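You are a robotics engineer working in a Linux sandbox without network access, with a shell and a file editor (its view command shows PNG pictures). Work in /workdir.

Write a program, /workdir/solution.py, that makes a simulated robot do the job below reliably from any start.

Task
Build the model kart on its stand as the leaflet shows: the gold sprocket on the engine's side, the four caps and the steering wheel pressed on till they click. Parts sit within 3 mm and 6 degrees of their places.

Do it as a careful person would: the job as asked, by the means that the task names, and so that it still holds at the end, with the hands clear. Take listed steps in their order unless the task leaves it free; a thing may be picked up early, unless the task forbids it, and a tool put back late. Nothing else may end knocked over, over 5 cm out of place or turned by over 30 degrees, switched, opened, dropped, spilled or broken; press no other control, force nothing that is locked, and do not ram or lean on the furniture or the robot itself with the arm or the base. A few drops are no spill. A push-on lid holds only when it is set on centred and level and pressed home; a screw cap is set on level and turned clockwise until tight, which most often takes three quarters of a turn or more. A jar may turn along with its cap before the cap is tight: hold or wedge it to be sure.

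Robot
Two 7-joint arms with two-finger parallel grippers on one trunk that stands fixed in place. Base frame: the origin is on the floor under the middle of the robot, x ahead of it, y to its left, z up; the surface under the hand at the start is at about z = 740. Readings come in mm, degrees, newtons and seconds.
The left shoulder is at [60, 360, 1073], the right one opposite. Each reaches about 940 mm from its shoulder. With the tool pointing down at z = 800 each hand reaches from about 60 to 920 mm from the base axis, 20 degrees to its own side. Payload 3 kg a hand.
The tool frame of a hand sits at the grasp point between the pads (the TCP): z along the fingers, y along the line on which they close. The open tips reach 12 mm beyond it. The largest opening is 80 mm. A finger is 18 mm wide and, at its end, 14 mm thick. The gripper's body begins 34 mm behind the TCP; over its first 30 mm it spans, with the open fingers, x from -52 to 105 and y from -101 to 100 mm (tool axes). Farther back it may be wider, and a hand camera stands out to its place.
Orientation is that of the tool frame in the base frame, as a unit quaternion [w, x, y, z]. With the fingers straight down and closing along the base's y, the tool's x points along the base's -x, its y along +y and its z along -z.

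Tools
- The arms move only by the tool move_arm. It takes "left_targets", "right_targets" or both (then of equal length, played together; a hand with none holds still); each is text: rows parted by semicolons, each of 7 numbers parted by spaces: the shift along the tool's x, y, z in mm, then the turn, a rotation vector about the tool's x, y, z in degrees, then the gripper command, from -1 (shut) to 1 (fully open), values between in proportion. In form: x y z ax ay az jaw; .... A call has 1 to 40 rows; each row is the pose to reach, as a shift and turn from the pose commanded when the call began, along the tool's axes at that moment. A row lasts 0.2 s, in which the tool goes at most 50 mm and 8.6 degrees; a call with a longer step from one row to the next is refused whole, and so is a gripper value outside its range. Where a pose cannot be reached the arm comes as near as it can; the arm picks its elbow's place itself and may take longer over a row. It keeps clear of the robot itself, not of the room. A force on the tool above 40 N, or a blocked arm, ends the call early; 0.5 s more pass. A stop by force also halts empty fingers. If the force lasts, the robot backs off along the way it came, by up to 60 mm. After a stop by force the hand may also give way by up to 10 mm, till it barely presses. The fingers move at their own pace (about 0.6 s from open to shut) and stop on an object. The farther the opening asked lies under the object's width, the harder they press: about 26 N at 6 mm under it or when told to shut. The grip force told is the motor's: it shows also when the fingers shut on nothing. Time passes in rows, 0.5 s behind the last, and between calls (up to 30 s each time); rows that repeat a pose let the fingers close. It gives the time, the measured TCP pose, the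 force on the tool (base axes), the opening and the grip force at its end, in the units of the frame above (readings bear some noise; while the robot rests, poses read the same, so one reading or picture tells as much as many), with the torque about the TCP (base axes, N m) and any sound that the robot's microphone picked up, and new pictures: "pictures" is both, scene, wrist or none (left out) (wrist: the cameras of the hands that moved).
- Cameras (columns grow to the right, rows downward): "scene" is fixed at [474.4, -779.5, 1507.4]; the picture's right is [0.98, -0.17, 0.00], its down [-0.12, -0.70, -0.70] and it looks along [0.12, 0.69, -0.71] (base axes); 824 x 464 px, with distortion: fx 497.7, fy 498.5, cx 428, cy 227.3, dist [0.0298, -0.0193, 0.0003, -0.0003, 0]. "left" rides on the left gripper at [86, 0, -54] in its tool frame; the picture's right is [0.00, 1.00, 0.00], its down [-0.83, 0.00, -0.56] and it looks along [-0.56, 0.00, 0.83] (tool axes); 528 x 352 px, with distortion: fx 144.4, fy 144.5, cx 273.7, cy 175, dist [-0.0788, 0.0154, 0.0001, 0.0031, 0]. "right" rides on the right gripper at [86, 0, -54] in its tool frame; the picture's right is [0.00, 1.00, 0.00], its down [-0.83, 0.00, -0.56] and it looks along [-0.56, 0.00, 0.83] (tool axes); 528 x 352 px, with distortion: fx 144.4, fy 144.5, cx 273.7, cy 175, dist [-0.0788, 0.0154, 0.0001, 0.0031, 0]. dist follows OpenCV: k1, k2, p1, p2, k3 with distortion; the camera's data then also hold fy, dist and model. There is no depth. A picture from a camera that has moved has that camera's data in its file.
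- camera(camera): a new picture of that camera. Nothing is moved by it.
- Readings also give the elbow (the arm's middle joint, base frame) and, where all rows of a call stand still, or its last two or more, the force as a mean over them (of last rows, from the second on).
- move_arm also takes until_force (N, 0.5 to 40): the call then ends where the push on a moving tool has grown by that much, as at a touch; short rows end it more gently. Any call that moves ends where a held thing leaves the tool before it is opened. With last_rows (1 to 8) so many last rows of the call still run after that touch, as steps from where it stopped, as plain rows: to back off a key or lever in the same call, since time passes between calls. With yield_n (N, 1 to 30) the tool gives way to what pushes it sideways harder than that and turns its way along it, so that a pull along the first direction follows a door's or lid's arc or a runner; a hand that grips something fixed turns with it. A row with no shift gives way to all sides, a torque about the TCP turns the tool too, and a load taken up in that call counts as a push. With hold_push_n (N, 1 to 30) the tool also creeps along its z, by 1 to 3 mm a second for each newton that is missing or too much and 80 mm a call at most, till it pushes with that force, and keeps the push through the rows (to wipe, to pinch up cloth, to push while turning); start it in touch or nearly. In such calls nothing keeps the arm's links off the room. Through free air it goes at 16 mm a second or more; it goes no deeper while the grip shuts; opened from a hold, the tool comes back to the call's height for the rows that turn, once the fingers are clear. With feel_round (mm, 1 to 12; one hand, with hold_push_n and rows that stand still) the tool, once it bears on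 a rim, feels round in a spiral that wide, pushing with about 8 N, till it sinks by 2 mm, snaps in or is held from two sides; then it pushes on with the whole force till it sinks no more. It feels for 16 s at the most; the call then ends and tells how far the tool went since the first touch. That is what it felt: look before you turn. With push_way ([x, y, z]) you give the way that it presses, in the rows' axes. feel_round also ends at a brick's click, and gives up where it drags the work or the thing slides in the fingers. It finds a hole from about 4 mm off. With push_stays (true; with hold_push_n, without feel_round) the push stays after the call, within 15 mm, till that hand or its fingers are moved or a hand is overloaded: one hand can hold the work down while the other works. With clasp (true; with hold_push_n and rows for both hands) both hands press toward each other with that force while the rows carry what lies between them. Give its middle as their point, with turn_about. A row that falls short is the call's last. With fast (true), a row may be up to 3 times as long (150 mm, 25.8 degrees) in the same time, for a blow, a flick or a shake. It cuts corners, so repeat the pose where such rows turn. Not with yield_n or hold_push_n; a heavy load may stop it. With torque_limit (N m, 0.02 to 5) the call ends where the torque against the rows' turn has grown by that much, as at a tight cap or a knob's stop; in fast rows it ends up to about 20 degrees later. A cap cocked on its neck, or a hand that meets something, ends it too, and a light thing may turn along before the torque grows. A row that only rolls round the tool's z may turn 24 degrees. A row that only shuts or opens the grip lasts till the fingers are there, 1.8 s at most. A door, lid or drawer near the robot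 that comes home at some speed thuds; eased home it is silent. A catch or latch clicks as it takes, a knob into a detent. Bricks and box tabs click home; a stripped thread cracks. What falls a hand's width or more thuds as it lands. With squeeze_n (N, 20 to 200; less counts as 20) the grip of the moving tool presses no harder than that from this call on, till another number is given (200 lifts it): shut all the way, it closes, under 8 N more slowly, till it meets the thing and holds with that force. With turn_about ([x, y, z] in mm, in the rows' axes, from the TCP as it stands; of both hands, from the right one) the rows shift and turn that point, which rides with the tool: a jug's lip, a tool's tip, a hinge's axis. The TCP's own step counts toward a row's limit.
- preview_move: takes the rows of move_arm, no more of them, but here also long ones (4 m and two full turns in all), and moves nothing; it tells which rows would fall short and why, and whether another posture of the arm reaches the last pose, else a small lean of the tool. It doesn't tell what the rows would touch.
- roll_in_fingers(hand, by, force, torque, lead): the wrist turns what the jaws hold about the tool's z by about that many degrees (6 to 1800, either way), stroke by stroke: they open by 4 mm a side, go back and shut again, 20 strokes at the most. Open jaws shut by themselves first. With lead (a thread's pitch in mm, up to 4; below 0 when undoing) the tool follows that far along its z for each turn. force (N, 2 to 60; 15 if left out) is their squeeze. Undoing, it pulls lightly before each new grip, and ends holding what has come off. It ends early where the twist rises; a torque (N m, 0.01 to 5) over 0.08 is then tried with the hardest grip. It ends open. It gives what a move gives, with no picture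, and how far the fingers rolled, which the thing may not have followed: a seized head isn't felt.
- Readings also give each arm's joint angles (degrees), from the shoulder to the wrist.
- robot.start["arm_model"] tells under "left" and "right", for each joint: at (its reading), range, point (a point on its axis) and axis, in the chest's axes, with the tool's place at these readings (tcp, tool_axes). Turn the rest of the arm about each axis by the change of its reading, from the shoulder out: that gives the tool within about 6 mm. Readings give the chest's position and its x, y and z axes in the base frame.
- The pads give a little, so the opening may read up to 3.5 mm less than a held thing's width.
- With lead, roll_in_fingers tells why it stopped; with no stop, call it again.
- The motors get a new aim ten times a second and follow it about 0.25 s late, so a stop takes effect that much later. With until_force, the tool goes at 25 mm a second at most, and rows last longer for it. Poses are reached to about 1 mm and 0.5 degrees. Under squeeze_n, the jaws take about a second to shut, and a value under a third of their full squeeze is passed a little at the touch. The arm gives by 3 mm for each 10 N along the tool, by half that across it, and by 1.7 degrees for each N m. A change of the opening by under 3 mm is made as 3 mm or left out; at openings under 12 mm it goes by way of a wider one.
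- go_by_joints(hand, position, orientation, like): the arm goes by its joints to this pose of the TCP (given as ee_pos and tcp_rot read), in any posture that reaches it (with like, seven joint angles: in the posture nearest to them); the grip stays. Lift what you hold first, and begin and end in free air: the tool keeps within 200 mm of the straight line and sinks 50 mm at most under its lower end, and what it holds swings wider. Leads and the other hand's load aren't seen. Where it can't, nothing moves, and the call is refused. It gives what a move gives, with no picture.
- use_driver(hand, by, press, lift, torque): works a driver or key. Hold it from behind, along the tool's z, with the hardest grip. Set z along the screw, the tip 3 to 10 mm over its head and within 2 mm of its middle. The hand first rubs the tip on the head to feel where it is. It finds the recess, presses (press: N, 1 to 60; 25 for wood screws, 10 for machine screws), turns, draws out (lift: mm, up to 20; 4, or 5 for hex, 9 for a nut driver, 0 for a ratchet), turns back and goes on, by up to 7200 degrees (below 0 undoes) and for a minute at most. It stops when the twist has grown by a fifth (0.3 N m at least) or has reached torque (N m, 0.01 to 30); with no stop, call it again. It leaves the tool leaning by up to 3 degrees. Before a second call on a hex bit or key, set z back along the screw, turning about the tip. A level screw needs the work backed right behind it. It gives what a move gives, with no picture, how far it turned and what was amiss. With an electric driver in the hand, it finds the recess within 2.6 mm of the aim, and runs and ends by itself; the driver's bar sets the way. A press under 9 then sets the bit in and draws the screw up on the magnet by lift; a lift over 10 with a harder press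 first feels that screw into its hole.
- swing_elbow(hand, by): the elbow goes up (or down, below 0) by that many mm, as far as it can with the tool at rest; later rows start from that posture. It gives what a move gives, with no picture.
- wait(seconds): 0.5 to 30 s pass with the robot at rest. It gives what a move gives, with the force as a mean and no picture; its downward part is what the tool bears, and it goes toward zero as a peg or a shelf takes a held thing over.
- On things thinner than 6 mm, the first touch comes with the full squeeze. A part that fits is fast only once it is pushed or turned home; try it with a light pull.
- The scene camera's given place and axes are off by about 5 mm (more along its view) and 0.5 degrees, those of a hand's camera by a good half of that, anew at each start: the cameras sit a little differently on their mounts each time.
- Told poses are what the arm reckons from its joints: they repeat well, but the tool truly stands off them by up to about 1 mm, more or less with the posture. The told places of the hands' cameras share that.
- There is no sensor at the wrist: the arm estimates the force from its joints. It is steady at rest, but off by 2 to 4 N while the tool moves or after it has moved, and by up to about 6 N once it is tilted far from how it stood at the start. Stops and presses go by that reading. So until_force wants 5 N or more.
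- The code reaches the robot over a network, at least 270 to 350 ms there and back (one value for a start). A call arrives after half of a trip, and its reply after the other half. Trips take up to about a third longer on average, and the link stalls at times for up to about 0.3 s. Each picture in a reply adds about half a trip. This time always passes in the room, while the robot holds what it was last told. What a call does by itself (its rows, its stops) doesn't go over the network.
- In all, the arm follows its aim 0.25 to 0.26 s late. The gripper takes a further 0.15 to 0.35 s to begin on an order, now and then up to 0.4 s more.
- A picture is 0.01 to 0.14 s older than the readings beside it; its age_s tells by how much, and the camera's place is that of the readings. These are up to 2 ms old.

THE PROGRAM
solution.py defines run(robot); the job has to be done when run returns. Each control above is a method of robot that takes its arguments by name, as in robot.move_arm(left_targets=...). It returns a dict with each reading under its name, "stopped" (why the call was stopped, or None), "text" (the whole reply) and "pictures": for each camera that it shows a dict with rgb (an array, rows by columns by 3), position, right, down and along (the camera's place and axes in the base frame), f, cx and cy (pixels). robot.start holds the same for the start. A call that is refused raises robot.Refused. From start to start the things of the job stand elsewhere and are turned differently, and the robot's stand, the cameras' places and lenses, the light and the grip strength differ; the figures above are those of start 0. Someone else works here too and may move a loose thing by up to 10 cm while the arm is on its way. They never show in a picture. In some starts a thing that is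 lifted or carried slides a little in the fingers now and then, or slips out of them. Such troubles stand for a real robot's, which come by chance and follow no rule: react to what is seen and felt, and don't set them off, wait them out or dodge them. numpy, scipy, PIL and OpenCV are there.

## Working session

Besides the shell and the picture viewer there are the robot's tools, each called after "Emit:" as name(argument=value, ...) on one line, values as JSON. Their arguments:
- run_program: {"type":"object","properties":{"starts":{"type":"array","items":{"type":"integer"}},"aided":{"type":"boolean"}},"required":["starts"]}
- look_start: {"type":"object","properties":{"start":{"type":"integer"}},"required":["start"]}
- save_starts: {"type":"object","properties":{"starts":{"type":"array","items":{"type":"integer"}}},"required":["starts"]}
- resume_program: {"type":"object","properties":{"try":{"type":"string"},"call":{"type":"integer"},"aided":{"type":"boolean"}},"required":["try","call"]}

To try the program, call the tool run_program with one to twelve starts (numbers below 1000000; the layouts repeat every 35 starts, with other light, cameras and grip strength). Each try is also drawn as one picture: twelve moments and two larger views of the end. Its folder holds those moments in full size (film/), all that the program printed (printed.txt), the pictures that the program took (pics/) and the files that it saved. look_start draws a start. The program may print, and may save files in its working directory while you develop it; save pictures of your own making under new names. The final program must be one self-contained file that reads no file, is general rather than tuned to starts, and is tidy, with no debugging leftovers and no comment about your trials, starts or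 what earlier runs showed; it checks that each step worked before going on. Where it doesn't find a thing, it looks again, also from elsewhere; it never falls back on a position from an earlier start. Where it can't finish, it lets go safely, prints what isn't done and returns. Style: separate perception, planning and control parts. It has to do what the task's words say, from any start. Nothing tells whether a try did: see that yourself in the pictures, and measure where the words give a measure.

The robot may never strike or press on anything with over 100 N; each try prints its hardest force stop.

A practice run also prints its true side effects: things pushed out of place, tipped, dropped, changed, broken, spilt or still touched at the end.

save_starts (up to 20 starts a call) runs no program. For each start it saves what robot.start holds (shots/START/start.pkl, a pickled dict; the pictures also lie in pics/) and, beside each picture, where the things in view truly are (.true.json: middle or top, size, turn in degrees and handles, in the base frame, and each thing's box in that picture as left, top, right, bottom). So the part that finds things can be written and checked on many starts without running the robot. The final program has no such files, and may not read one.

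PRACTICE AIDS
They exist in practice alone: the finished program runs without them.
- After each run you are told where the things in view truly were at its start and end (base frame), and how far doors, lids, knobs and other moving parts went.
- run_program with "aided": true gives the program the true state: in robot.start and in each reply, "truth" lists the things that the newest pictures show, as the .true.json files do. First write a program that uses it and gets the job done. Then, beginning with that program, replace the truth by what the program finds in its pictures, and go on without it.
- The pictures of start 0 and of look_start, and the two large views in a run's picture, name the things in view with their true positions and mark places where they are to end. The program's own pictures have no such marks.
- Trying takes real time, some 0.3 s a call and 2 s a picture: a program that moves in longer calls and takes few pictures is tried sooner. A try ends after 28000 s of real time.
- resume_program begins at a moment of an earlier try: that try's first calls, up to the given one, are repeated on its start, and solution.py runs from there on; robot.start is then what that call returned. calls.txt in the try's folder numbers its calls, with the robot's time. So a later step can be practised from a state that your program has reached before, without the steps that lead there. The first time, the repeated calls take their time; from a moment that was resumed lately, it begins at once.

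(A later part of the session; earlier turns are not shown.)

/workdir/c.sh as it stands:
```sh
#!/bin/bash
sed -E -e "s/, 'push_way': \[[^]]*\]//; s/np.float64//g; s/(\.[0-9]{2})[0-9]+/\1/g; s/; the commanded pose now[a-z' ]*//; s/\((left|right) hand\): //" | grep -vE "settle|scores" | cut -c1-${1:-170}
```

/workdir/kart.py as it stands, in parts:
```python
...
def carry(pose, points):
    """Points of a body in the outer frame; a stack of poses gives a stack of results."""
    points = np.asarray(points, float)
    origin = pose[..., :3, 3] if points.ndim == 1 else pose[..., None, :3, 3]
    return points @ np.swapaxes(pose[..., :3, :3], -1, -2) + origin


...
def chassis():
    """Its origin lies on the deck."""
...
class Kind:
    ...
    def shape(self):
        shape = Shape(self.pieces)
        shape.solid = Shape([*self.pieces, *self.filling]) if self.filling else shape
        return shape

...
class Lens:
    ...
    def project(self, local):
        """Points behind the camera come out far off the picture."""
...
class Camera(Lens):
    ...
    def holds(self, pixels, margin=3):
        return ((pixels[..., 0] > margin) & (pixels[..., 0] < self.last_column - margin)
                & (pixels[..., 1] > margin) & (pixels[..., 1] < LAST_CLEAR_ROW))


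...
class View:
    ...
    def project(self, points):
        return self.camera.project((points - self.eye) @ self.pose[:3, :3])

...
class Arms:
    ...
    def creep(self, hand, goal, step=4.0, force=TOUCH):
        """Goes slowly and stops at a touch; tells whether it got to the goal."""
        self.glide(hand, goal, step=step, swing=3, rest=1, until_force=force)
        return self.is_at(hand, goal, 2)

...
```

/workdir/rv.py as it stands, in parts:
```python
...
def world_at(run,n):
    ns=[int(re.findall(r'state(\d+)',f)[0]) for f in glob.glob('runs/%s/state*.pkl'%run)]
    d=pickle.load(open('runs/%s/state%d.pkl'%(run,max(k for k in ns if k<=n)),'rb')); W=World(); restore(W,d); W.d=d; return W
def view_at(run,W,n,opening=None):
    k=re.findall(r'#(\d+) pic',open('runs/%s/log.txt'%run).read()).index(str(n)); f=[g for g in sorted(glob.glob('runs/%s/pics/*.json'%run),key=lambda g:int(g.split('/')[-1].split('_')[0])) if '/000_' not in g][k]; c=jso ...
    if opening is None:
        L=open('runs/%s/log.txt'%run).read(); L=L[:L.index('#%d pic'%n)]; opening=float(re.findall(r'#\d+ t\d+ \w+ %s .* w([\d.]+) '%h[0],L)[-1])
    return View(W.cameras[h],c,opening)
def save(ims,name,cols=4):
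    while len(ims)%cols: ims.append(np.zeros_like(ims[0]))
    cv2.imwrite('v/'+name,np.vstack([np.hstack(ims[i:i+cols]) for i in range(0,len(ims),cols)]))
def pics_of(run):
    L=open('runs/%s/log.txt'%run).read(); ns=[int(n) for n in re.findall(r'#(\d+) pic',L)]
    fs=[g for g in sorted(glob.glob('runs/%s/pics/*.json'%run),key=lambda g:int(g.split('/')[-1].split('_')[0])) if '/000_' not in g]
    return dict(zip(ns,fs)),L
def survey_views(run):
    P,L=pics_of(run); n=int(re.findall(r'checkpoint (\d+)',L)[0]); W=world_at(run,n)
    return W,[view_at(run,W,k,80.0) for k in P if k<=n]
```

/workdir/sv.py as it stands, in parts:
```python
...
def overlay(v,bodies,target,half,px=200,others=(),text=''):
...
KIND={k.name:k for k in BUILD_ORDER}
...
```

View /workdir/v/a.png

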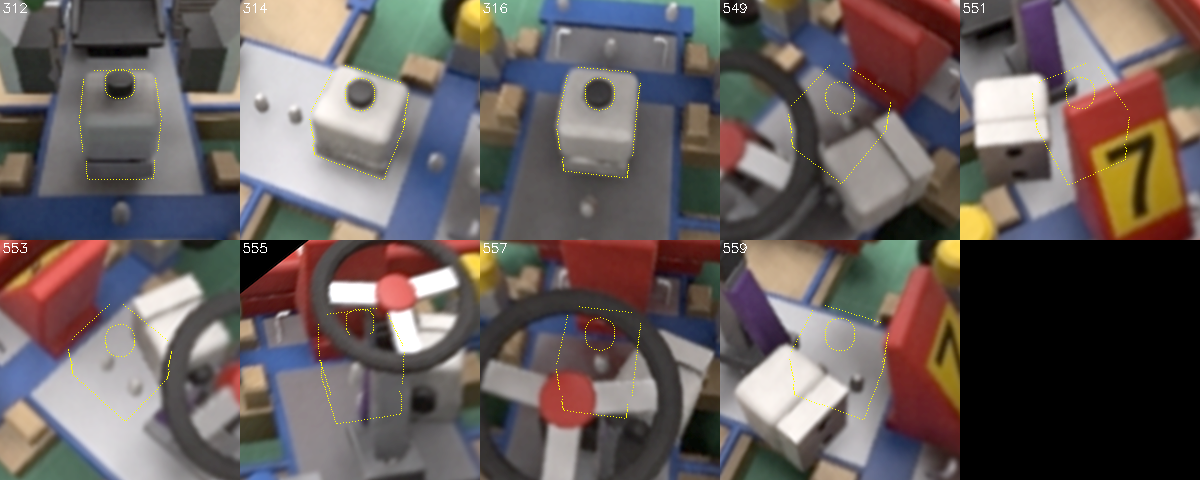

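```bash
cd /workdir && cat src/30_views.py src/40_fit.py
```

```text
# ======================================================================================
# Perception: colours and pictures
# ======================================================================================

# Each paint is a mix of clouds: share, middle and spread in (lightness, redness, blueness).
PAINTS = {
    MAT: [(0.1, 4.21, -0.38, -0.21, 0.22, 0.04, 0.03), (0.9, 4.57, -0.43, -0.23, 0.19, 0.03, 0.02)],
    WOOD: [(0.1, 4.30, 0.14, -0.22, 0.36, 0.05, 0.11), (0.9, 4.94, 0.18, -0.27, 0.21, 0.03, 0.03)],
    BLACK: [(0.2, 3.43, -0.15, -0.13, 0.38, 0.10, 0.05), (0.8, 3.82, 0.03, -0.01, 0.34, 0.04, 0.03)],
    GREY: [(0.3, 4.10, -0.04, -0.06, 0.26, 0.07, 0.04), (0.7, 4.80, 0.02, 0.02, 0.26, 0.03, 0.03)],
    STEEL: [(0.3, 4.14, -0.30, -0.18, 0.26, 0.09, 0.05), (0.2, 4.37, -0.07, -0.01, 0.31, 0.07, 0.12),
            (0.5, 4.85, 0.02, -0.01, 0.32, 0.04, 0.04)],
    WHITE: [(0.3, 4.49, -0.05, -0.10, 0.25, 0.05, 0.04), (0.7, 5.20, 0.06, -0.04, 0.22, 0.05, 0.03)],
    RED: [(0.2, 3.84, 0.94, -0.24, 0.24, 0.19, 0.06), (0.8, 4.38, 1.02, -0.10, 0.22, 0.13, 0.04)],
    ORANGE: [(0.5, 4.39, 0.74, -0.67, 0.31, 0.05, 0.09), (0.5, 4.66, 0.65, -0.48, 0.21, 0.06, 0.07)],
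    YELLOW: [(0.6, 4.36, 0.20, -1.37, 0.33, 0.04, 0.24), (0.4, 4.71, 0.19, -1.04, 0.21, 0.04, 0.15)],
    GOLD: [(0.4, 3.76, 0.10, -1.22, 0.25, 0.16, 0.27), (0.6, 4.44, 0.21, -0.93, 0.31, 0.08, 0.21)],
    BLUE: [(0.7, 4.47, -0.34, 0.52, 0.24, 0.06, 0.04), (0.3, 4.50, -0.22, 0.43, 0.26, 0.06, 0.05)],
    PURPLE: [(0.4, 3.98, 0.17, 0.42, 0.24, 0.07, 0.08), (0.6, 4.16, 0.31, 0.59, 0.20, 0.04, 0.05)],
    GREEN: [(0.4, 3.98, -0.65, -0.56, 0.24, 0.07, 0.05), (0.6, 4.21, -0.47, -0.44, 0.25, 0.07, 0.06)],
    PAPER: [(0.7, 4.95, 0.06, -0.08, 0.25, 0.03, 0.03), (0.3, 4.50, 0.08, -0.07, 0.40, 0.10, 0.06)],
}
MAT_RGB, WOOD_RGB = np.array([70.0, 112.0, 87.0]), np.array([162.0, 134.0, 100.0])
TONE_LOW, TONE_STEP, TONE_BINS = np.array([2.4, -1.0, -1.9]), np.array([0.14, 0.035, 0.035]), (25, 72, 80)
UNSEEN = int(np.prod(TONE_BINS))
CAMERA_IN_TOOL = frame((86, 0, -54)) @ turn(y=-34.2) @ turn(z=90)
LAST_CLEAR_ROW = 272
FLAT_SIZE, FLAT_FOCAL, FLAT_MIDDLE = (880, 450), 200.0, np.array([440.0, 290.0])


def features_of(rgb):
    """Lightness, redness and blueness of white-balanced colours."""
    logs = np.log(rgb + 10)
    return np.stack([logs.mean(-1), logs[..., 0] - logs[..., 1], logs[..., 2] - logs[..., 1]], axis=-1)


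def tones_of(rgb):
    """The number of the bin that each colour falls in."""
    bins = np.clip(np.rint((features_of(rgb) - TONE_LOW) / TONE_STEP), 0, np.array(TONE_BINS) - 1).astype(np.int32)
    return (bins[..., 0] * TONE_BINS[1] + bins[..., 1]) * TONE_BINS[2] + bins[..., 2]


def tone_votes():
    """How much each tone speaks for each paint, pure or blurred into the ground: from -1 to 1; 0 if unseen."""
    features = (TONE_LOW + TONE_STEP * np.indices(TONE_BINS).reshape(3, -1).T).astype(np.float32)
    blurs = [(0.7, 0.0, MAT_RGB)] + [(0.05, part, rgb) for part in (0.12, 0.25, 0.4) for rgb in (MAT_RGB, WOOD_RGB)]
    chances = np.zeros((len(PAINTS), UNSEEN), np.float32)
    for paint, clouds in PAINTS.items():
        for (share, light, red, blue, *spread), (weight, part, ground) in itertools.product(clouds, blurs):
            rgb = np.exp(light - (red + blue) / 3 + np.array([red, 0, blue])) - 10
            middle, spread = features_of((1 - part) * rgb + part * ground), 1.15 * np.array(spread)
            off = ((features - middle.astype(np.float32)) / spread.astype(np.float32)) ** 2 @ np.ones(3, np.float32)
            chances[paint] += share * weight / spread.prod() / (1 + off / 9) ** 6
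    shares = np.array([1.0 if paint in (MAT, WOOD) else 0.03 for paint in PAINTS])
    rest = shares @ chances - shares[:, None] * chances + 0.3
    return np.pad((chances - rest) / (chances + rest), ((0, 0), (0, 1))).astype(np.float32)


VOTES = tone_votes()


def greenish(rgb):
    return (rgb[..., 1] > 1.2 * rgb[..., 0]) & (rgb[..., 1] > 1.1 * rgb[..., 2]) & (rgb[..., 1] > 55)


class Lens:
    """Turns points in a camera's axes into pixels."""

    def __init__(self, picture):
        self.focal = np.array([picture["f"], picture.get("fy", picture["f"])])
        self.middle = np.array([picture["cx"], picture["cy"]])
        self.dist = np.array(picture.get("dist", np.zeros(5)), float)

    def project(self, local):
        """Points behind the camera come out far off the picture."""
        depth = np.maximum(local[..., 2], 1e-2)
        x, y = np.clip(local[..., 0] / depth, -4, 4), np.clip(local[..., 1] / depth, -4, 4)
        k1, k2, p1, p2, k3 = self.dist
        r2 = x * x + y * y
        gain = 1 + r2 * (k1 + r2 * (k2 + r2 * k3))
        bent = np.stack([x * gain + 2 * p1 * x * y + p2 * (r2 + 2 * x * x),
                         y * gain + 2 * p2 * x * y + p1 * (r2 + 2 * y * y)], axis=-1)
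        return bent * self.focal + self.middle


def camera_pose(picture):
    axes = np.c_[picture["right"], picture["down"], picture["along"]]
    return frame(picture["position"], Rotation.from_matrix(axes).as_matrix())


def mount_of(pairs):
    """From pairs of told tool and camera poses: the camera's place on the tool, and the tool's bias against it."""
    tools, cameras = map(np.array, zip(*pairs))
    matrix = np.vstack([*(np.c_[tool[:3, :3], np.eye(3)] for tool in tools), np.c_[np.zeros((3, 3)), 0.3 * np.eye(3)]])
    place, bias = np.split(np.linalg.lstsq(matrix, np.r_[(cameras - tools)[:, :3, 3].ravel(), 0, 0, 0], rcond=None)[0], 2)
    return frame(place, Rotation.from_matrix((inverse(tools) @ cameras)[:, :3, :3]).mean().as_matrix()), bias


class Camera(Lens):
    """A hand camera: its lens, its white balance, and how it sits off its told place."""

    def __init__(self, pictures, in_tool):
        super().__init__(pictures[0])
        self.in_tool = in_tool
        colours = np.array([cv2.blur(picture["rgb"], (3, 3))[:LAST_CLEAR_ROW:3, ::3] for picture in pictures], float)
        self.gain = (MAT_RGB / np.median(colours[greenish(colours)], axis=0)).astype(np.float32)
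        self.last_column = pictures[0]["rgb"].shape[1] - 1
        self.offset = np.zeros(6)
        flat = (np.stack(np.meshgrid(*map(np.arange, FLAT_SIZE)), axis=-1) - FLAT_MIDDLE) / FLAT_FOCAL
        self.sources = self.project(np.dstack([flat, np.ones(flat.shape[:2])])).astype(np.float32)

    @property
    def mount(self):
        return frame(self.offset[:3]) @ turn(*self.offset[3:])

    def holds(self, pixels, margin=3):
        return ((pixels[..., 0] > margin) & (pixels[..., 0] < self.last_column - margin)
                & (pixels[..., 1] > margin) & (pixels[..., 1] < LAST_CLEAR_ROW))


def sample(image, pixels):
    """Bilinear samples of an image at a two-dimensional array of pixels."""
    if pixels.size == 0:
        return np.zeros((*pixels.shape[:2], 3), np.float32)
    pixels = pixels.astype(np.float32)
    return cv2.remap(image, pixels[..., 0], pixels[..., 1], cv2.INTER_LINEAR, borderMode=cv2.BORDER_REPLICATE)


class View:
    """One picture of a hand camera, with the place that it was taken from."""

    def __init__(self, camera, picture, opening):
        self.camera, self.told = camera, camera_pose(picture)
        self.tool = self.told @ inverse(camera.in_tool)
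        self.fingers = fingers(self.tool, opening)
        self.image = cv2.GaussianBlur(picture["rgb"].astype(np.float32), (0, 0), 0.6) * camera.gain
        self.remount()

    def remount(self):
        self.pose = self.told @ self.camera.mount
        self.eye = self.pose[:3, 3]
        lens = np.c_[np.diag([FLAT_FOCAL, FLAT_FOCAL, 0])[:, :2], [*FLAT_MIDDLE, 1]]
        self.flat = lens @ inverse(self.pose)[:3]

    def project(self, points):
        return self.camera.project((points - self.eye) @ self.pose[:3, :3])

    def flat_tones(self):
        """The tones of the picture with its distortion taken out, and with the fingers blanked."""
        tones = tones_of(sample(self.image, self.camera.sources))
        tones[~self.camera.holds(self.camera.sources, 1)] = UNSEEN
        tones[[0, -1]] = tones[:, [0, -1]] = UNSEEN
        for shape, pose in self.fingers:
            self.blank(tones, shape, pose, 2.0)
        return tones

    def blank(self, tones, shape, pose, margin, only_its_paints=False):
        """Marks the flat tones that a body covers as unseen."""
        flat = self.flat @ pose
        for number, piece in enumerate(shape.pieces):
            spots = piece.core @ flat[:, :3].T + flat[:, 3]
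            if spots[:, 2].min() < 20:
                spots = shape.edges[shape.edges[:, 13] == number, :3] @ flat[:, :3].T + flat[:, 3]
                spots = spots[spots[:, 2] > 20]
            if len(spots):
                hull = cv2.convexHull(np.rint(spots[:, :2] / spots[:, 2:]).astype(np.int32))
                rim = (piece.rounding + margin) * FLAT_FOCAL / spots[:, 2].mean()
                canvas, mark = (np.zeros(tones.shape, np.uint8), 1) if only_its_paints else (tones, UNSEEN)
                cv2.fillConvexPoly(canvas, hull, mark)
                cv2.polylines(canvas, [hull], True, mark, max(1, round(2 * rim)))
                if only_its_paints:
                    covered = np.flatnonzero(canvas)
                    tones.flat[covered[VOTES[shape.colours[number], tones.flat[covered]] > -0.3]] = UNSEEN


def mat_middle(pictures):
    """Where the green mat lies, roughly, from pictures of any cameras; None if it doesn't show."""
    grid = np.stack(np.meshgrid(np.arange(100.0, 1200, 10), np.arange(-900.0, 900, 10),
                                TABLE_GUESS + MAT_OVER_TABLE), axis=-1)[:, :, 0]
    green = np.zeros(grid.shape[:2], bool)
    for picture in pictures:
        local = carry(inverse(camera_pose(picture)), grid.reshape(-1, 3)).reshape(grid.shape)
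        pixels = Lens(picture).project(local)
        inside = (unit(local)[..., 2] > 0.45) & np.all((pixels > 0) & (pixels < picture["rgb"].shape[1::-1]), axis=-1)
        green |= inside & greenish(sample(cv2.GaussianBlur(picture["rgb"], (0, 0), 1), pixels))
    patches, count = ndimage.label(ndimage.binary_opening(ndimage.binary_closing(green, iterations=2), iterations=2))
    if count == 0:
        return None
    mat = grid[patches == np.argmax(np.bincount(patches.ravel())[1:]) + 1]
    return (mat.min(0) + mat.max(0)) / 2


# ======================================================================================
# Perception: fitting a shape to the edges in pictures
# ======================================================================================

def first_hit(bodies, eye, rays):
    """Depth and paint of what rays meet first among (shape, pose) bodies."""
    depth, paint = np.full(len(rays), np.inf), np.full(len(rays), -1)
    for shape, pose in bodies:
        new_depth, new_paint = shape.cast(carry(inverse(pose), eye), rays @ pose[:3, :3])
        paint = np.where(new_depth < depth, new_paint, paint)
        depth = np.minimum(depth, new_depth)
    return depth, paint


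class Outline:
    """The points at which a body should show an edge in a view; they can be carried along a little."""

    def __init__(self, view, shape, pose, others=(), most=200):
        self.view = view
        rows, points, outward = shape.contours(carry(inverse(pose), view.eye))
        keep = np.flatnonzero(view.camera.holds(view.project(carry(pose, points))))
        stride = len(keep) // most + 1
        keep = keep[::stride]
        edges, points, outward = shape.edges[rows[keep]], points[keep], outward[keep]
        away = np.linalg.norm(carry(pose, points) - view.eye, axis=1)
        beside = carry(pose, points + outward * (0.7 * away / view.camera.focal[0])[:, None])
        depth, behind = first_hit([(shape, pose), *others], view.eye, unit(beside - view.eye))
        inside = shape.colours[edges[:, 13].astype(int)]
        seen = (depth > away - 1.5) & (behind != inside)
        self.own_points, self.own_outward, self.inside = points[seen], outward[seen], inside[seen]
        points, along = carry(pose, self.own_points), edges[seen, 3:6] @ pose[:3, :3].T
        pixels = view.project(points)
        along = (view.project(points + 0.1 * along) - pixels) / 0.1
        across = (view.project(points + 0.1 * self.own_outward @ pose[:3, :3].T) - pixels) / 0.1
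        normals = unit(np.c_[-along[:, 1], along[:, 0]])
        self.normals = normals * np.sign(dot(normals, across))[:, None]
        self.scale = np.maximum(dot(self.normals, across), 1e-3)
        self.length = np.linalg.norm(along, axis=1) * edges[seen, 14] * stride

    def edges(self, points, reach):
        """For each point: how far outward the picture's edge lies (pixels), and how clear it is."""
        steps = np.arange(-reach - 2, reach + 2.01, 0.5)
        strips = sample(self.view.image, self.view.project(points)[:, None] + steps[:, None] * self.normals[:, None])
        slope = np.linalg.norm(strips[:, 4:-2] - strips[:, 2:-4], axis=2)
        before, here, after = slope[:, :-2], slope[:, 1:-1], slope[:, 2:]
        places = steps[4:-4] + 0.25 * (before - after) / np.minimum(before - 2 * here + after, -1e-6)
        clear = np.where((here >= before) & (here > after), np.clip(here / (here + 12) * 2 - 0.4, 0, 1), 0)
        votes = VOTES[self.inside[:, None], tones_of(strips)]
        drop = np.where(self.inside[:, None] == STEEL, 0.7, np.clip(votes[:, 1:-7] - votes[:, 7:-1], -1, 1))
        clear = clear * np.maximum(0.4 + 0.6 * drop, 0.1)
        best = np.argmax(clear * np.exp(-0.5 * (np.clip(places, -99, 99) / (0.6 * reach)) ** 2), axis=1)
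        rows = np.arange(len(best))
        return np.where(clear[rows, best] > 0, places[rows, best], 0), clear[rows, best]

    def measure(self, pose, pivot, reach):
        """Normal equations for a shift of the body and a turn about the pivot; agreeing and whole length."""
        if len(self.own_points) == 0:
            return np.zeros((6, 6)), np.zeros(6), np.zeros(2)
        points, outward = carry(pose, self.own_points), self.own_outward @ pose[:3, :3].T
        offsets, clear = self.edges(points, reach)
        tolerance = max(0.5, 0.4 * reach)
        weights = clear / (1 + (offsets / tolerance) ** 2) ** 2 * np.minimum(self.length, 8) / 8
        weights *= (self.scale / (0.6 * tolerance)) ** 2
        slopes = np.c_[outward, np.radians(np.cross(points - pivot, outward))]
        agreeing = self.length @ (clear * np.exp(-0.5 * (offsets / 0.7) ** 2))
        return (slopes.T @ (slopes * weights[:, None]), slopes.T @ (weights * offsets / self.scale),
                np.array([agreeing, self.length.sum()]))


class Prior:
    """What is known of a pose beforehand: its spread in mm and degrees along and about given axes."""

    def __init__(self, pose, spread, axes=np.eye(3)):
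        self.pose = pose
        both = np.kron(np.eye(2), axes)
        self.firmness = both @ np.diag(1 / np.array(spread, float) ** 2) @ both.T

    def pull(self, pose, point):
        miss = np.r_[carry(self.pose, point) - carry(pose, point), rotvec(self.pose @ inverse(pose))]
        return self.firmness @ miss


class Fit:
    """The pose at which a shape's outline lies on the edges in some views, and how well it does."""

    def __init__(self, shape, prior, views, others=(), reaches=(3, 2, 1.5), point=None, start=None, most=200):
        point = shape.centre if point is None else point
        pose = prior.pose if start is None else start
        for reach in reaches:
            outlines = [Outline(view, shape, pose, [*view.fingers, *others], most) for view in views]
            for _ in range(3):
                pivot = carry(pose, point)
                firmness, pull, lengths = map(sum, zip(*(outline.measure(pose, pivot, reach) for outline in outlines)))
                step = np.linalg.solve(firmness + prior.firmness, pull + prior.pull(pose, point))
                pose = nudged(pose, 1.2 * step, pivot)
        self.pose, self.firmness = pose, firmness
        self.length, self.agreement = lengths[1], lengths[0] / (lengths[1] + 10)


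def calibrate(views, chassis_pose=None):
    """Corrects a camera's mount by the fingers in its views and, once that is known, by the chassis."""
    camera = views[0].camera
    still = copy.copy(views[0])
    still.image = np.mean([view.image for view in views], axis=0)
    if chassis_pose is None:
        camera.offset[:3] = rough_offset(still)
    firmness = np.diag(1 / np.array([4, 4, 4, 0.35, 0.35, 0.35, 5, 5, 5, 5, 5, 5]) ** 2)
    for reach in (2.5, 2.5, 2, 2, 1.5, 1.5, 1.5):
        matrix, vector = firmness.copy(), -firmness @ np.r_[camera.offset, np.zeros(6)]
        terms = [(still, *finger) for finger in still.fingers]
        terms += [(view, CHASSIS.shape, chassis_pose) for view in views
                  if chassis_pose is not None and np.linalg.norm(view.eye - chassis_pose[:3, 3]) < 330]
        for view, shape, pose in terms:
            view.remount()
            outline = Outline(view, shape, pose, () if shape is FINGER else view.fingers, 300)
            own_matrix, own_vector, _ = outline.measure(pose, view.eye, reach)
            link = np.c_[-np.kron(np.eye(2), view.pose[:3, :3]), np.eye(6)]
            link[:3, 9:] = np.radians(np.cross(np.eye(3), view.eye - pose[:3, 3])).T
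            link[:, 6:] *= shape is not FINGER
            weight = 2.0 if shape is FINGER else 0.15
            matrix += weight * link.T @ own_matrix @ link
            vector += weight * link.T @ own_vector
        step = 1.2 * np.linalg.solve(matrix, vector)
        camera.offset = camera.offset + step[:6]
        if chassis_pose is not None:
            chassis_pose = nudged(chassis_pose, step[6:], chassis_pose[:3, 3])
    for view in views:
        view.remount()


def rough_offset(view):
    """The shift of a camera off its told place that puts the fingers' outlines on the strongest edges."""
    outlines = [(Outline(view, shape, pose), pose) for shape, pose in view.fingers]
    local = np.vstack([carry(inverse(view.told) @ pose, outline.own_points) for outline, pose in outlines])
    normals = np.vstack([outline.normals for outline, _ in outlines])
    shifts = np.array(list(itertools.product(np.arange(-15, 15.1, 1.5), repeat=3)))
    pixels = view.camera.project(local - shifts[:, None])
    steps = np.linalg.norm(sample(view.image, pixels + 1.2 * normals) - sample(view.image, pixels - 1.2 * normals), axis=2)
    return shifts[np.argmax(np.minimum(steps, 60).mean(1))]
```

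```bash
cd /workdir && export OMP_NUM_THREADS=1 OPENBLAS_NUM_THREADS=1; cat > watch.py <<'EOF'
# watch.py RUN KIND from to [placeno] : crops of a place over time
from rv import *
import sys
run,k,a,b=sys.argv[1],KIND[sys.argv[2]],int(sys.argv[3]),int(sys.argv[4]); W=world_at(run,b); ims=[]
p=W.chassis@k.places[int(sys.argv[5]) if len(sys.argv)>5 else 0]; P,L=pics_of(run); c=carry(p,k.shape.centre)
for n in [n for n in P if a<=n<=b]:
    v=view_at(run,W,n)
    if np.linalg.norm(v.eye-c)<230 and v.camera.holds(v.project(c)): ims.append(overlay(v,[(k.shape,p)],c,k.shape.radius+25,200,text=str(n)))
st=max(1,(len(ims)+17)//18); save(ims[::st],'a.png',6)
EOF
python watch.py 020_start44 "fuel tank" 316 549; grep -nE "^=====|checkpoint" runs/020_start44/log.txt | sed -E 's/^[0-9]*://; s/fitted.*//; s/=* //; s/checkpoint//' | tr '\n' ' ' | cut -c200-600
```

```text
g column  407  steering wheel  427  nose cone  466  number panel  485  rear bumper  507  side pod  528  side pod  547  fuel tank fuel tank 
```

View /workdir/v/a.png

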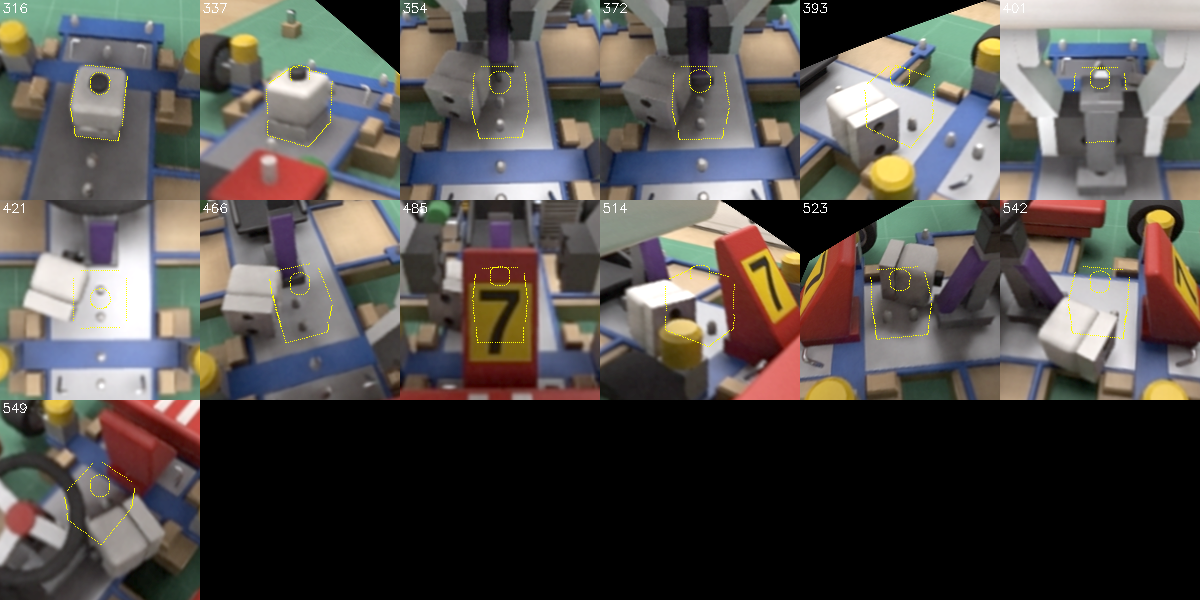

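```bash
cd /workdir && export OMP_NUM_THREADS=1 OPENBLAS_NUM_THREADS=1; awk '$1=="#337"{f=1} f{print} $1=="#407"{exit}' runs/020_start44/log.txt | grep -vE "pic|chassis|confirm|reach" | ./c.sh 150 | sed 's/ move//; s/until_force/uf/' | head -75;  python watch.py 020_start44 "fuel tank" 337 372
```

```text
inspect silencer 1 [0.0 -0.1 1.1 | -0.6 -0.0 -0.9] 0.77 True at 545.6 -7.0 783.8 yaw -91 tilt 1 TRUE encer [ 0.4 -0.   0.2] yaw 90.0 tilt 0
== checkpoint 337 fitted 12 real 536 cpu 73 MB 343
===== steering column
   #338 t662 l 15r  -> [429.0, 500.8, 1050.4] F[1.4, 0.6, 1.4] w24.5  
   #339 t665 r 14r  -> [533.0, -483.9, 844.9] F[0.8, 0.8, -0.4] w79.9  
   #341 t667 r 4r  -> [652.8, -483.9, 845.7] F[-0.9, 1.3, -0.8] w79.9  
examine steering column (1.25, array([0.6, 0.4]), 'at 592.4 -449.0 775.3 yaw 95 tilt 0 TRUE olumn [ 0.6 -0.   0.7] yaw 95.0 tilt 0')
plan steering column ('right', True, False, 0.8, 10.39, 24.39, 21.39, '[592.2 -446.5 778.7 | -121.4 -132.9 0.0]', '[2.5 0.0 29.6 | -180.0 -0.0 0.0]')
   #343 t670 r 4r  -> [592.6, -446.2, 818.1] F[0.0, 1.3, 0.7] w23.9  
   #345 t674 r 11r {'uf': 7.0} -> [593.3, -447.0, 778.6] F[-1.3, 0.5, -1.3] w23.9  
   #346 t675 r 1r  -> [593.2, -446.9, 778.5] F[-1.4, -0.7, -1.3] w10.4  
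grip 10.4 10.39
   #347 t677 r 6r {'uf': 14.0} -> [593.0, -447.3, 794.1] F[1.0, 0.6, 0.0] w10.4  
   #348 t678 r 2r  -> [593.2, -446.3, 818.5] F[-1.2, 1.5, -1.2] w10.4  
in hand [0.1 0.2 0.0 | 0.0 -1.9 0.1] 1.12 at 592.6 -448.6 815.0 yaw 95 tilt 2 TRUE olumn [ 0.4 -0.4  2. ] yaw 96.0 tilt 0
   #350 t685 r 27r  -> [546.6, -136.2, 831.5] F[-0.7, 1.0, 7.7] w10.4  
   #351 t687 r 8r {'uf': 10.5} -> [544.5, -140.7, 811.4] F[0.0, 1.2, 0.1] w10.4 row 7 TOUCH
in hand [-0.6 0.0 4.6 | -0.3 2.1 0.3] 0.69 at 543.5 -137.8 803.6 yaw -90 tilt 2 TRUE olumn [ 1.5  4.8 -1.6] yaw -90.0 tilt 2
aim [2.4 -0.5 10.8 | -0.2 -2.3 -0.0]
   #353 t689 r 2r {'uf': 10.5} -> [545.1, -139.2, 811.4] F[-0.7, -0.3, -0.7] w10.4  
in hand [-0.3 0.0 0.1 | -0.2 0.4 0.2] 0.63 at 543.9 -135.6 803.2 yaw -90 tilt 1 TRUE olumn [ 1.1  4.6 -1.2] yaw -90.0 tilt 1
aim [0.0 -0.4 10.7 | -0.6 -1.0 -0.2]
   #355 t691 r 2r {'uf': 7.0} -> [545.2, -139.6, 811.1] F[-1.6, -0.4, 3.2] w10.4  
   #356 t692 r 2r {'uf': 7.0} -> [545.3, -139.5, 811.0] F[-2.1, -0.7, 5.3] w10.4  
   #357 t694 r 16r {'uf': 7.0} -> [545.4, -139.3, 811.1] F[-1.3, -0.1, 1.2] w10.4 row 4 TOUCH
down [-0.4  0.5 10.6]
   #358 t704 r 3r {'hold_push_n': 8, 'feel_round': 4} -> [546.6, -145.6, 806.1] F[0.5, 0.7, 1.2] w10.4 row 3 it sank and bears again, or is held 
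   #359 t705 r 11r {'uf': 7.0} -> [546.6, -145.6, 806.2] F[0.5, 0.5, 0.3] w10.4 row 4 TOUCH
down [6.4 0.8 5.7]
   #360 t713 r 3r {'hold_push_n': 8, 'feel_round': 4} -> [544.5, -145.8, 806.1] F[-0.2, 2.1, -0.2] w10.4 row 3 it sank and bears again, or is hel
   #361 t714 r 11r {'uf': 7.0} -> [544.5, -145.7, 806.1] F[-0.5, 0.7, -0.6] w10.4 row 5 TOUCH
down [ 6.2 -0.9  5.6]
   #362 t716 r 4r {'uf': 10.5} -> [545.0, -139.6, 812.0] F[-1.7, 1.6, -0.2] w10.4  
in hand [-0.3 0.0 0.2 | -0.1 -0.2 0.1] 0.66 at 543.9 -135.3 803.7 yaw -90 tilt 1 TRUE olumn [ 1.1  4.3 -0.7] yaw -90.0 tilt 1
aim [0.1 0.1 11.3 | -0.3 -0.0 -0.3]
   #364 t718 r 2r {'uf': 7.0} -> [545.1, -139.4, 810.9] F[-1.7, 1.5, 1.7] w10.4  
   #365 t719 r 2r {'uf': 7.0} -> [545.3, -139.0, 810.8] F[-2.0, 0.3, 4.1] w10.4  
   #366 t721 r 16r {'uf': 7.0} -> [544.9, -139.3, 810.9] F[-1.3, 0.5, 0.4] w10.4 row 5 TOUCH
down [ 0.1  0.1 10.3]
   #367 t734 r 3r {'hold_push_n': 8, 'feel_round': 4} -> [544.7, -145.8, 806.3] F[0.5, 2.6, -0.1] w10.4 row 3 it sank and bears again, or is held
   #368 t736 r 11r {'uf': 7.0} -> [544.8, -145.6, 806.4] F[0.4, 1.6, -1.3] w10.4 row 5 TOUCH
down [ 6.5 -0.3  5.8]
   #369 t753 r 3r {'hold_push_n': 8, 'feel_round': 4} -> [545.6, -143.2, 806.0] F[-5.9, -7.2, 10.3] w10.4  {'the right tool went since the first 
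   #370 t755 r 11r {'uf': 7.0} -> [545.6, -143.3, 806.1] F[-1.9, -2.9, 2.8] w10.4 row 5 TOUCH
down [5.1 0.1 5.4]
   #371 t756 r 3r {'uf': 10.5} -> [546.3, -140.9, 811.1] F[0.5, 3.6, 10.2] w10.4 row 3 TOUCH
in hand [-0.4 -0.0 0.3 | 0.1 1.2 -0.1] 0.56 at 544.1 -138.7 797.6 yaw -91 tilt 2 TRUE olumn [ 0.9  3.7 -0.6] yaw -90.0 tilt 1
aim [4.6 -0.0 5.1 | -0.0 -2.2 -0.7]
   #373 t758 r 3r {'uf': 10.5} -> [545.3, -139.6, 812.6] F[0.0, 0.8, -0.3] w10.4  
in hand [-0.4 0.0 0.1 | -0.0 0.4 0.0] 0.64 at 544.0 -134.9 803.6 yaw -90 tilt 0 TRUE olumn [ 1.   3.9 -0.6] yaw -89.0 tilt 1
aim [0.0 0.1 11.3 | -0.0 -0.6 -0.0]
   #375 t760 r 2r {'uf': 7.0} -> [545.0, -139.3, 811.3] F[0.6, 0.7, 0.4] w10.4 row 2 TOUCH
   #376 t761 r 2r {'uf': 7.0} -> [545.1, -139.3, 811.3] F[0.3, 0.6, 2.8] w10.4  
   #377 t763 r 16r {'uf': 7.0} -> [545.1, -139.3, 811.3] F[-0.1, 0.2, 1.2] w10.4 row 5 TOUCH
down [-0.4  0.2 10.3]
   #378 t773 r 3r {'hold_push_n': 8, 'feel_round': 4} -> [546.7, -143.7, 806.2] F[-1.8, 1.4, -2.1] w10.4 row 3 it sank and bears again, or is hel
   #379 t775 r 11r {'uf': 7.0} -> [546.7, -143.7, 806.2] F[-1.3, 1.4, -2.8] w10.4 row 4 TOUCH
down [4.7 0.7 5.1]
   #380 t782 r 3r {'hold_push_n': 8, 'feel_round': 4} -> [546.6, -144.9, 806.4] F[-1.6, 1.1, -0.1] w10.4 row 3 it sank and bears again, or is hel
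   #381 t784 r 11r {'uf': 7.0} -> [546.6, -144.6, 806.4] F[-1.4, 0.4, -0.4] w10.4 row 5 TOUCH
down [5.3 0.6 5.4]
   #382 t786 r 9r {'uf': 14.0} -> [546.7, -145.3, 837.3] F[-0.6, -0.7, -1.7] w10.4  
   #383 t790 r 8r  -> [472.2, -299.9, 810.1] F[-0.4, -0.3, -0.6] w10.4  
   #384 t792 r 7r {'uf': 7.0} -> [472.8, -299.6, 788.8] F[-0.8, 0.5, -1.4] w10.4  
   #385 t794 r 8r {'uf': 7.0} -> [472.7, -300.2, 786.1] F[-0.9, 0.8, -0.6] w10.4 row 6 TOUCH
   #386 t795 r 1r  -> [472.7, -300.2, 786.1] F[-0.9, 0.7, -0.7] w21.4  
   #387 t797 r 4r  -> [472.3, -299.6, 810.4] F[-1.6, 1.8, -1.6] w21.4  
   #388 t801 r 15r  -> [547.2, -360.0, 888.4] F[-2.2, 0.3, -0.6] w79.9  
   #390 t804 r 6r  -> [453.6, -198.4, 887.3] F[-0.9, 0.3, 1.0] w79.9  
examine steering column (1.24, array([5.7, 6.5]), 'at 471.6 -291.2 775.6 yaw -53 tilt 0 TRUE olumn [ 1.4 -0.8  0.4] yaw -54.0 tilt 0')
plan steering column ('right', True, False, 1.1, 10.39, 24.39, 21.39, '[472.1 -291.9 778.9 | -74.6 -148.6 -9.8]', '[0.9 -0.0 29.5 | 0.0 -165.0 -0.0]')
   #392 t809 r 13r  -> [473.3, -292.5, 818.2] F[-1.3, 0.2, -1.9] w23.9  
   #394 t812 r 11r {'uf': 7.0} -> [472.9, -292.3, 778.3] F[-2.1, 0.9, 0.5] w23.9  
   #395 t814 r 1r  -> [473.0, -292.3, 778.3] F[-2.3, 1.1, 0.6] w10.4  
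grip 10.4 10.39
```

```bash
cd /workdir && export OMP_NUM_THREADS=1 OPENBLAS_NUM_THREADS=1; cat > slides.py <<'EOF'
import sys,re,glob,numpy as np
for d in sorted(sum((glob.glob('runs/%s*'%a) for a in sys.argv[1:]),[])):
    n=k=plan=None; prev=None
    for l in open(d+'/log.txt'):
        if l.startswith('   #'): n=l.split()[0]
        if l.startswith('====='): k=l[6:].strip()
        if l.startswith('plan ') and 'None' not in l: plan=re.findall(r"'(\[[^']*\])'",l)[0]
        if l.startswith('confirm'): prev=(re.findall(r'TRUE.*?(\[.*?\])',l) or [''])[0]
        if l.startswith('in hand'):
            v=np.array(re.findall(r'\[(.*?)\]',l)[0].replace('|','').split(),float); t=(re.findall(r'TRUE.*?(\[.*?\]) yaw \S+ tilt (\S+)',l) or [('','')])[0]
            if np.abs(v[:3]).max()>2.5 or np.abs(v[3:]).max()>6: print(d[5:],n,k,v,re.findall(r'\] (\S+) at.* yaw (\S+) tilt (\S+) TRUE',l) or l.split(']')[1].split()[0],'T',*t,'was',prev)
EOF
python slides.py 019 020 | sed -E "s/ +/ /g; s/'//g" | cut -c1-190
```

```text
019_start35 #112 axle cap [-0.3 0. -3.1 -0.1 2. 0. ] [(1.21, -35, 25)] T [-0. -1.3 -1.9] 26 was [-0.3 -0.2 1. ]
020_start40 #168 kingpin cap [ 0.8 0.1 1.2 -0. -10.6 -0. ] [(1.05, 90, 11)] T [0.3 1. 1.6] 0 was [0. 1. 0.3]
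020_start44 #352 steering column [-0.6 0. 4.6 -0.3 2.1 0.3] [(0.69, -90, 2)] T [ 1.5 4.8 -1.6] 2 was [ 0.6 -0. 0.8]
020_start45 #82 axle cap [ 0.7 0. -0.1 0.3 -11. -0.3] 1.19 T was 
020_start45 #85 axle cap [-0.4 -0. -1.3 0.1 12.1 -0. ] 1.16 T was 
020_start45 #275 radiator [-0.8 0.1 0.1 0.1 12.2 0. ] 0.31 T was [-0.4 1.4 -2.2]
020_start45 #300 radiator [ 1.6 -0.1 8.2 0. 0. -0.1] [(0.51, 90, 0)] T [ -6.9 1.8 -17.6] 11 was [-0.4 1.4 -2.2]
020_start45 #302 radiator [ 1.3 -0.2 7.5 0.3 0.9 -0.4] [(0.6, 90, 2)] T [ -6.3 1.2 -10.4] 10 was [-0.4 1.4 -2.2]
020_start45 #703 number panel [-1.8 0.1 8.3 -0.1 -1.1 0.1] [(0.43, 44, 2)] T [-2.7 -1. -4.7] 0 was [-0.9 1.3 0.2]
020_start45 #706 number panel [ 0.6 -0. 0.5 -0.1 -9.6 0. ] [(0.29, -90, 10)] T [-0.5 -6.5 5.8] 96 was [-0.9 1.3 0.2]
020_start45 #1007 engine [ 0.2 0. 1.2 0.2 -10.8 -0.3] [(1.14, 90, 96)] T [-1.2 -2. 1.1] 104 was [-1.1 -1.5 1. ]
020_start45 #1114 radiator [ 0.6 -0.1 -0.4 -0.2 -13.1 -0. ] [(0.58, 90, 13)] T [-0.1 -1. -3.1] 5 was [-1.5 1. -2. ]
020_start53 #399 number panel [ 0. -0.1 -2.7 -0. 2.8 -0. ] [(0.91, -90, 2)] T [ 1. -0.5 -0.2] 0 was [ 0.3 -1.3 1.9]
020_start56 #390 number panel [-0.6 0.2 -2.8 0.6 3.8 -0.5] [(1.2, 13, 3)] T [-0.1 0.5 -2.7] 1 was [0.8 0.7 0. ]
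020_start57 #429 steering column [-0.5 -0.1 4.6 0.3 -3. -0.1] [(0.86, 150, 2)] T [ 2. -0.3 -2. ] 2 was [-0.3 0.8 -1.1]
020_start69 #304 fuel tank [-0.1 0.1 8.1 0.1 -0.7 -0. ] [(0.44, 104, 1)] T [-1.2 -0.3 -4.1] 1 was [-1.3 -0.4 1.1]
020_start69 #307 fuel tank [-0.2 -0.1 5.2 0. 0.1 -0. ] [(0.1, 90, 0)] T [-0.9 -0.3 0.2] 1 was [-1.3 -0.4 1.1]
```

```bash
cd /workdir; wc -l src/*.py; ls runs | tail -15
```

```text
   261 src/10_geometry.py
   201 src/20_kit.py
   110 src/25_parts.py
   192 src/30_views.py
   141 src/40_fit.py
   351 src/45_search.py
   157 src/50_world.py
    79 src/60_reach.py
    93 src/62_terrain.py
   151 src/64_grips.py
   230 src/66_planner.py
    61 src/68_sights.py
   151 src/80_arms.py
   107 src/85_scout.py
   217 src/88_handler.py
    93 src/90_builder.py
  2595 total
017_start42
018_start38
019_start35
019_start37
019_start38
019_start42
020_start39
020_start40
020_start44
020_start45
020_start50
020_start53
020_start56
020_start57
020_start69
```

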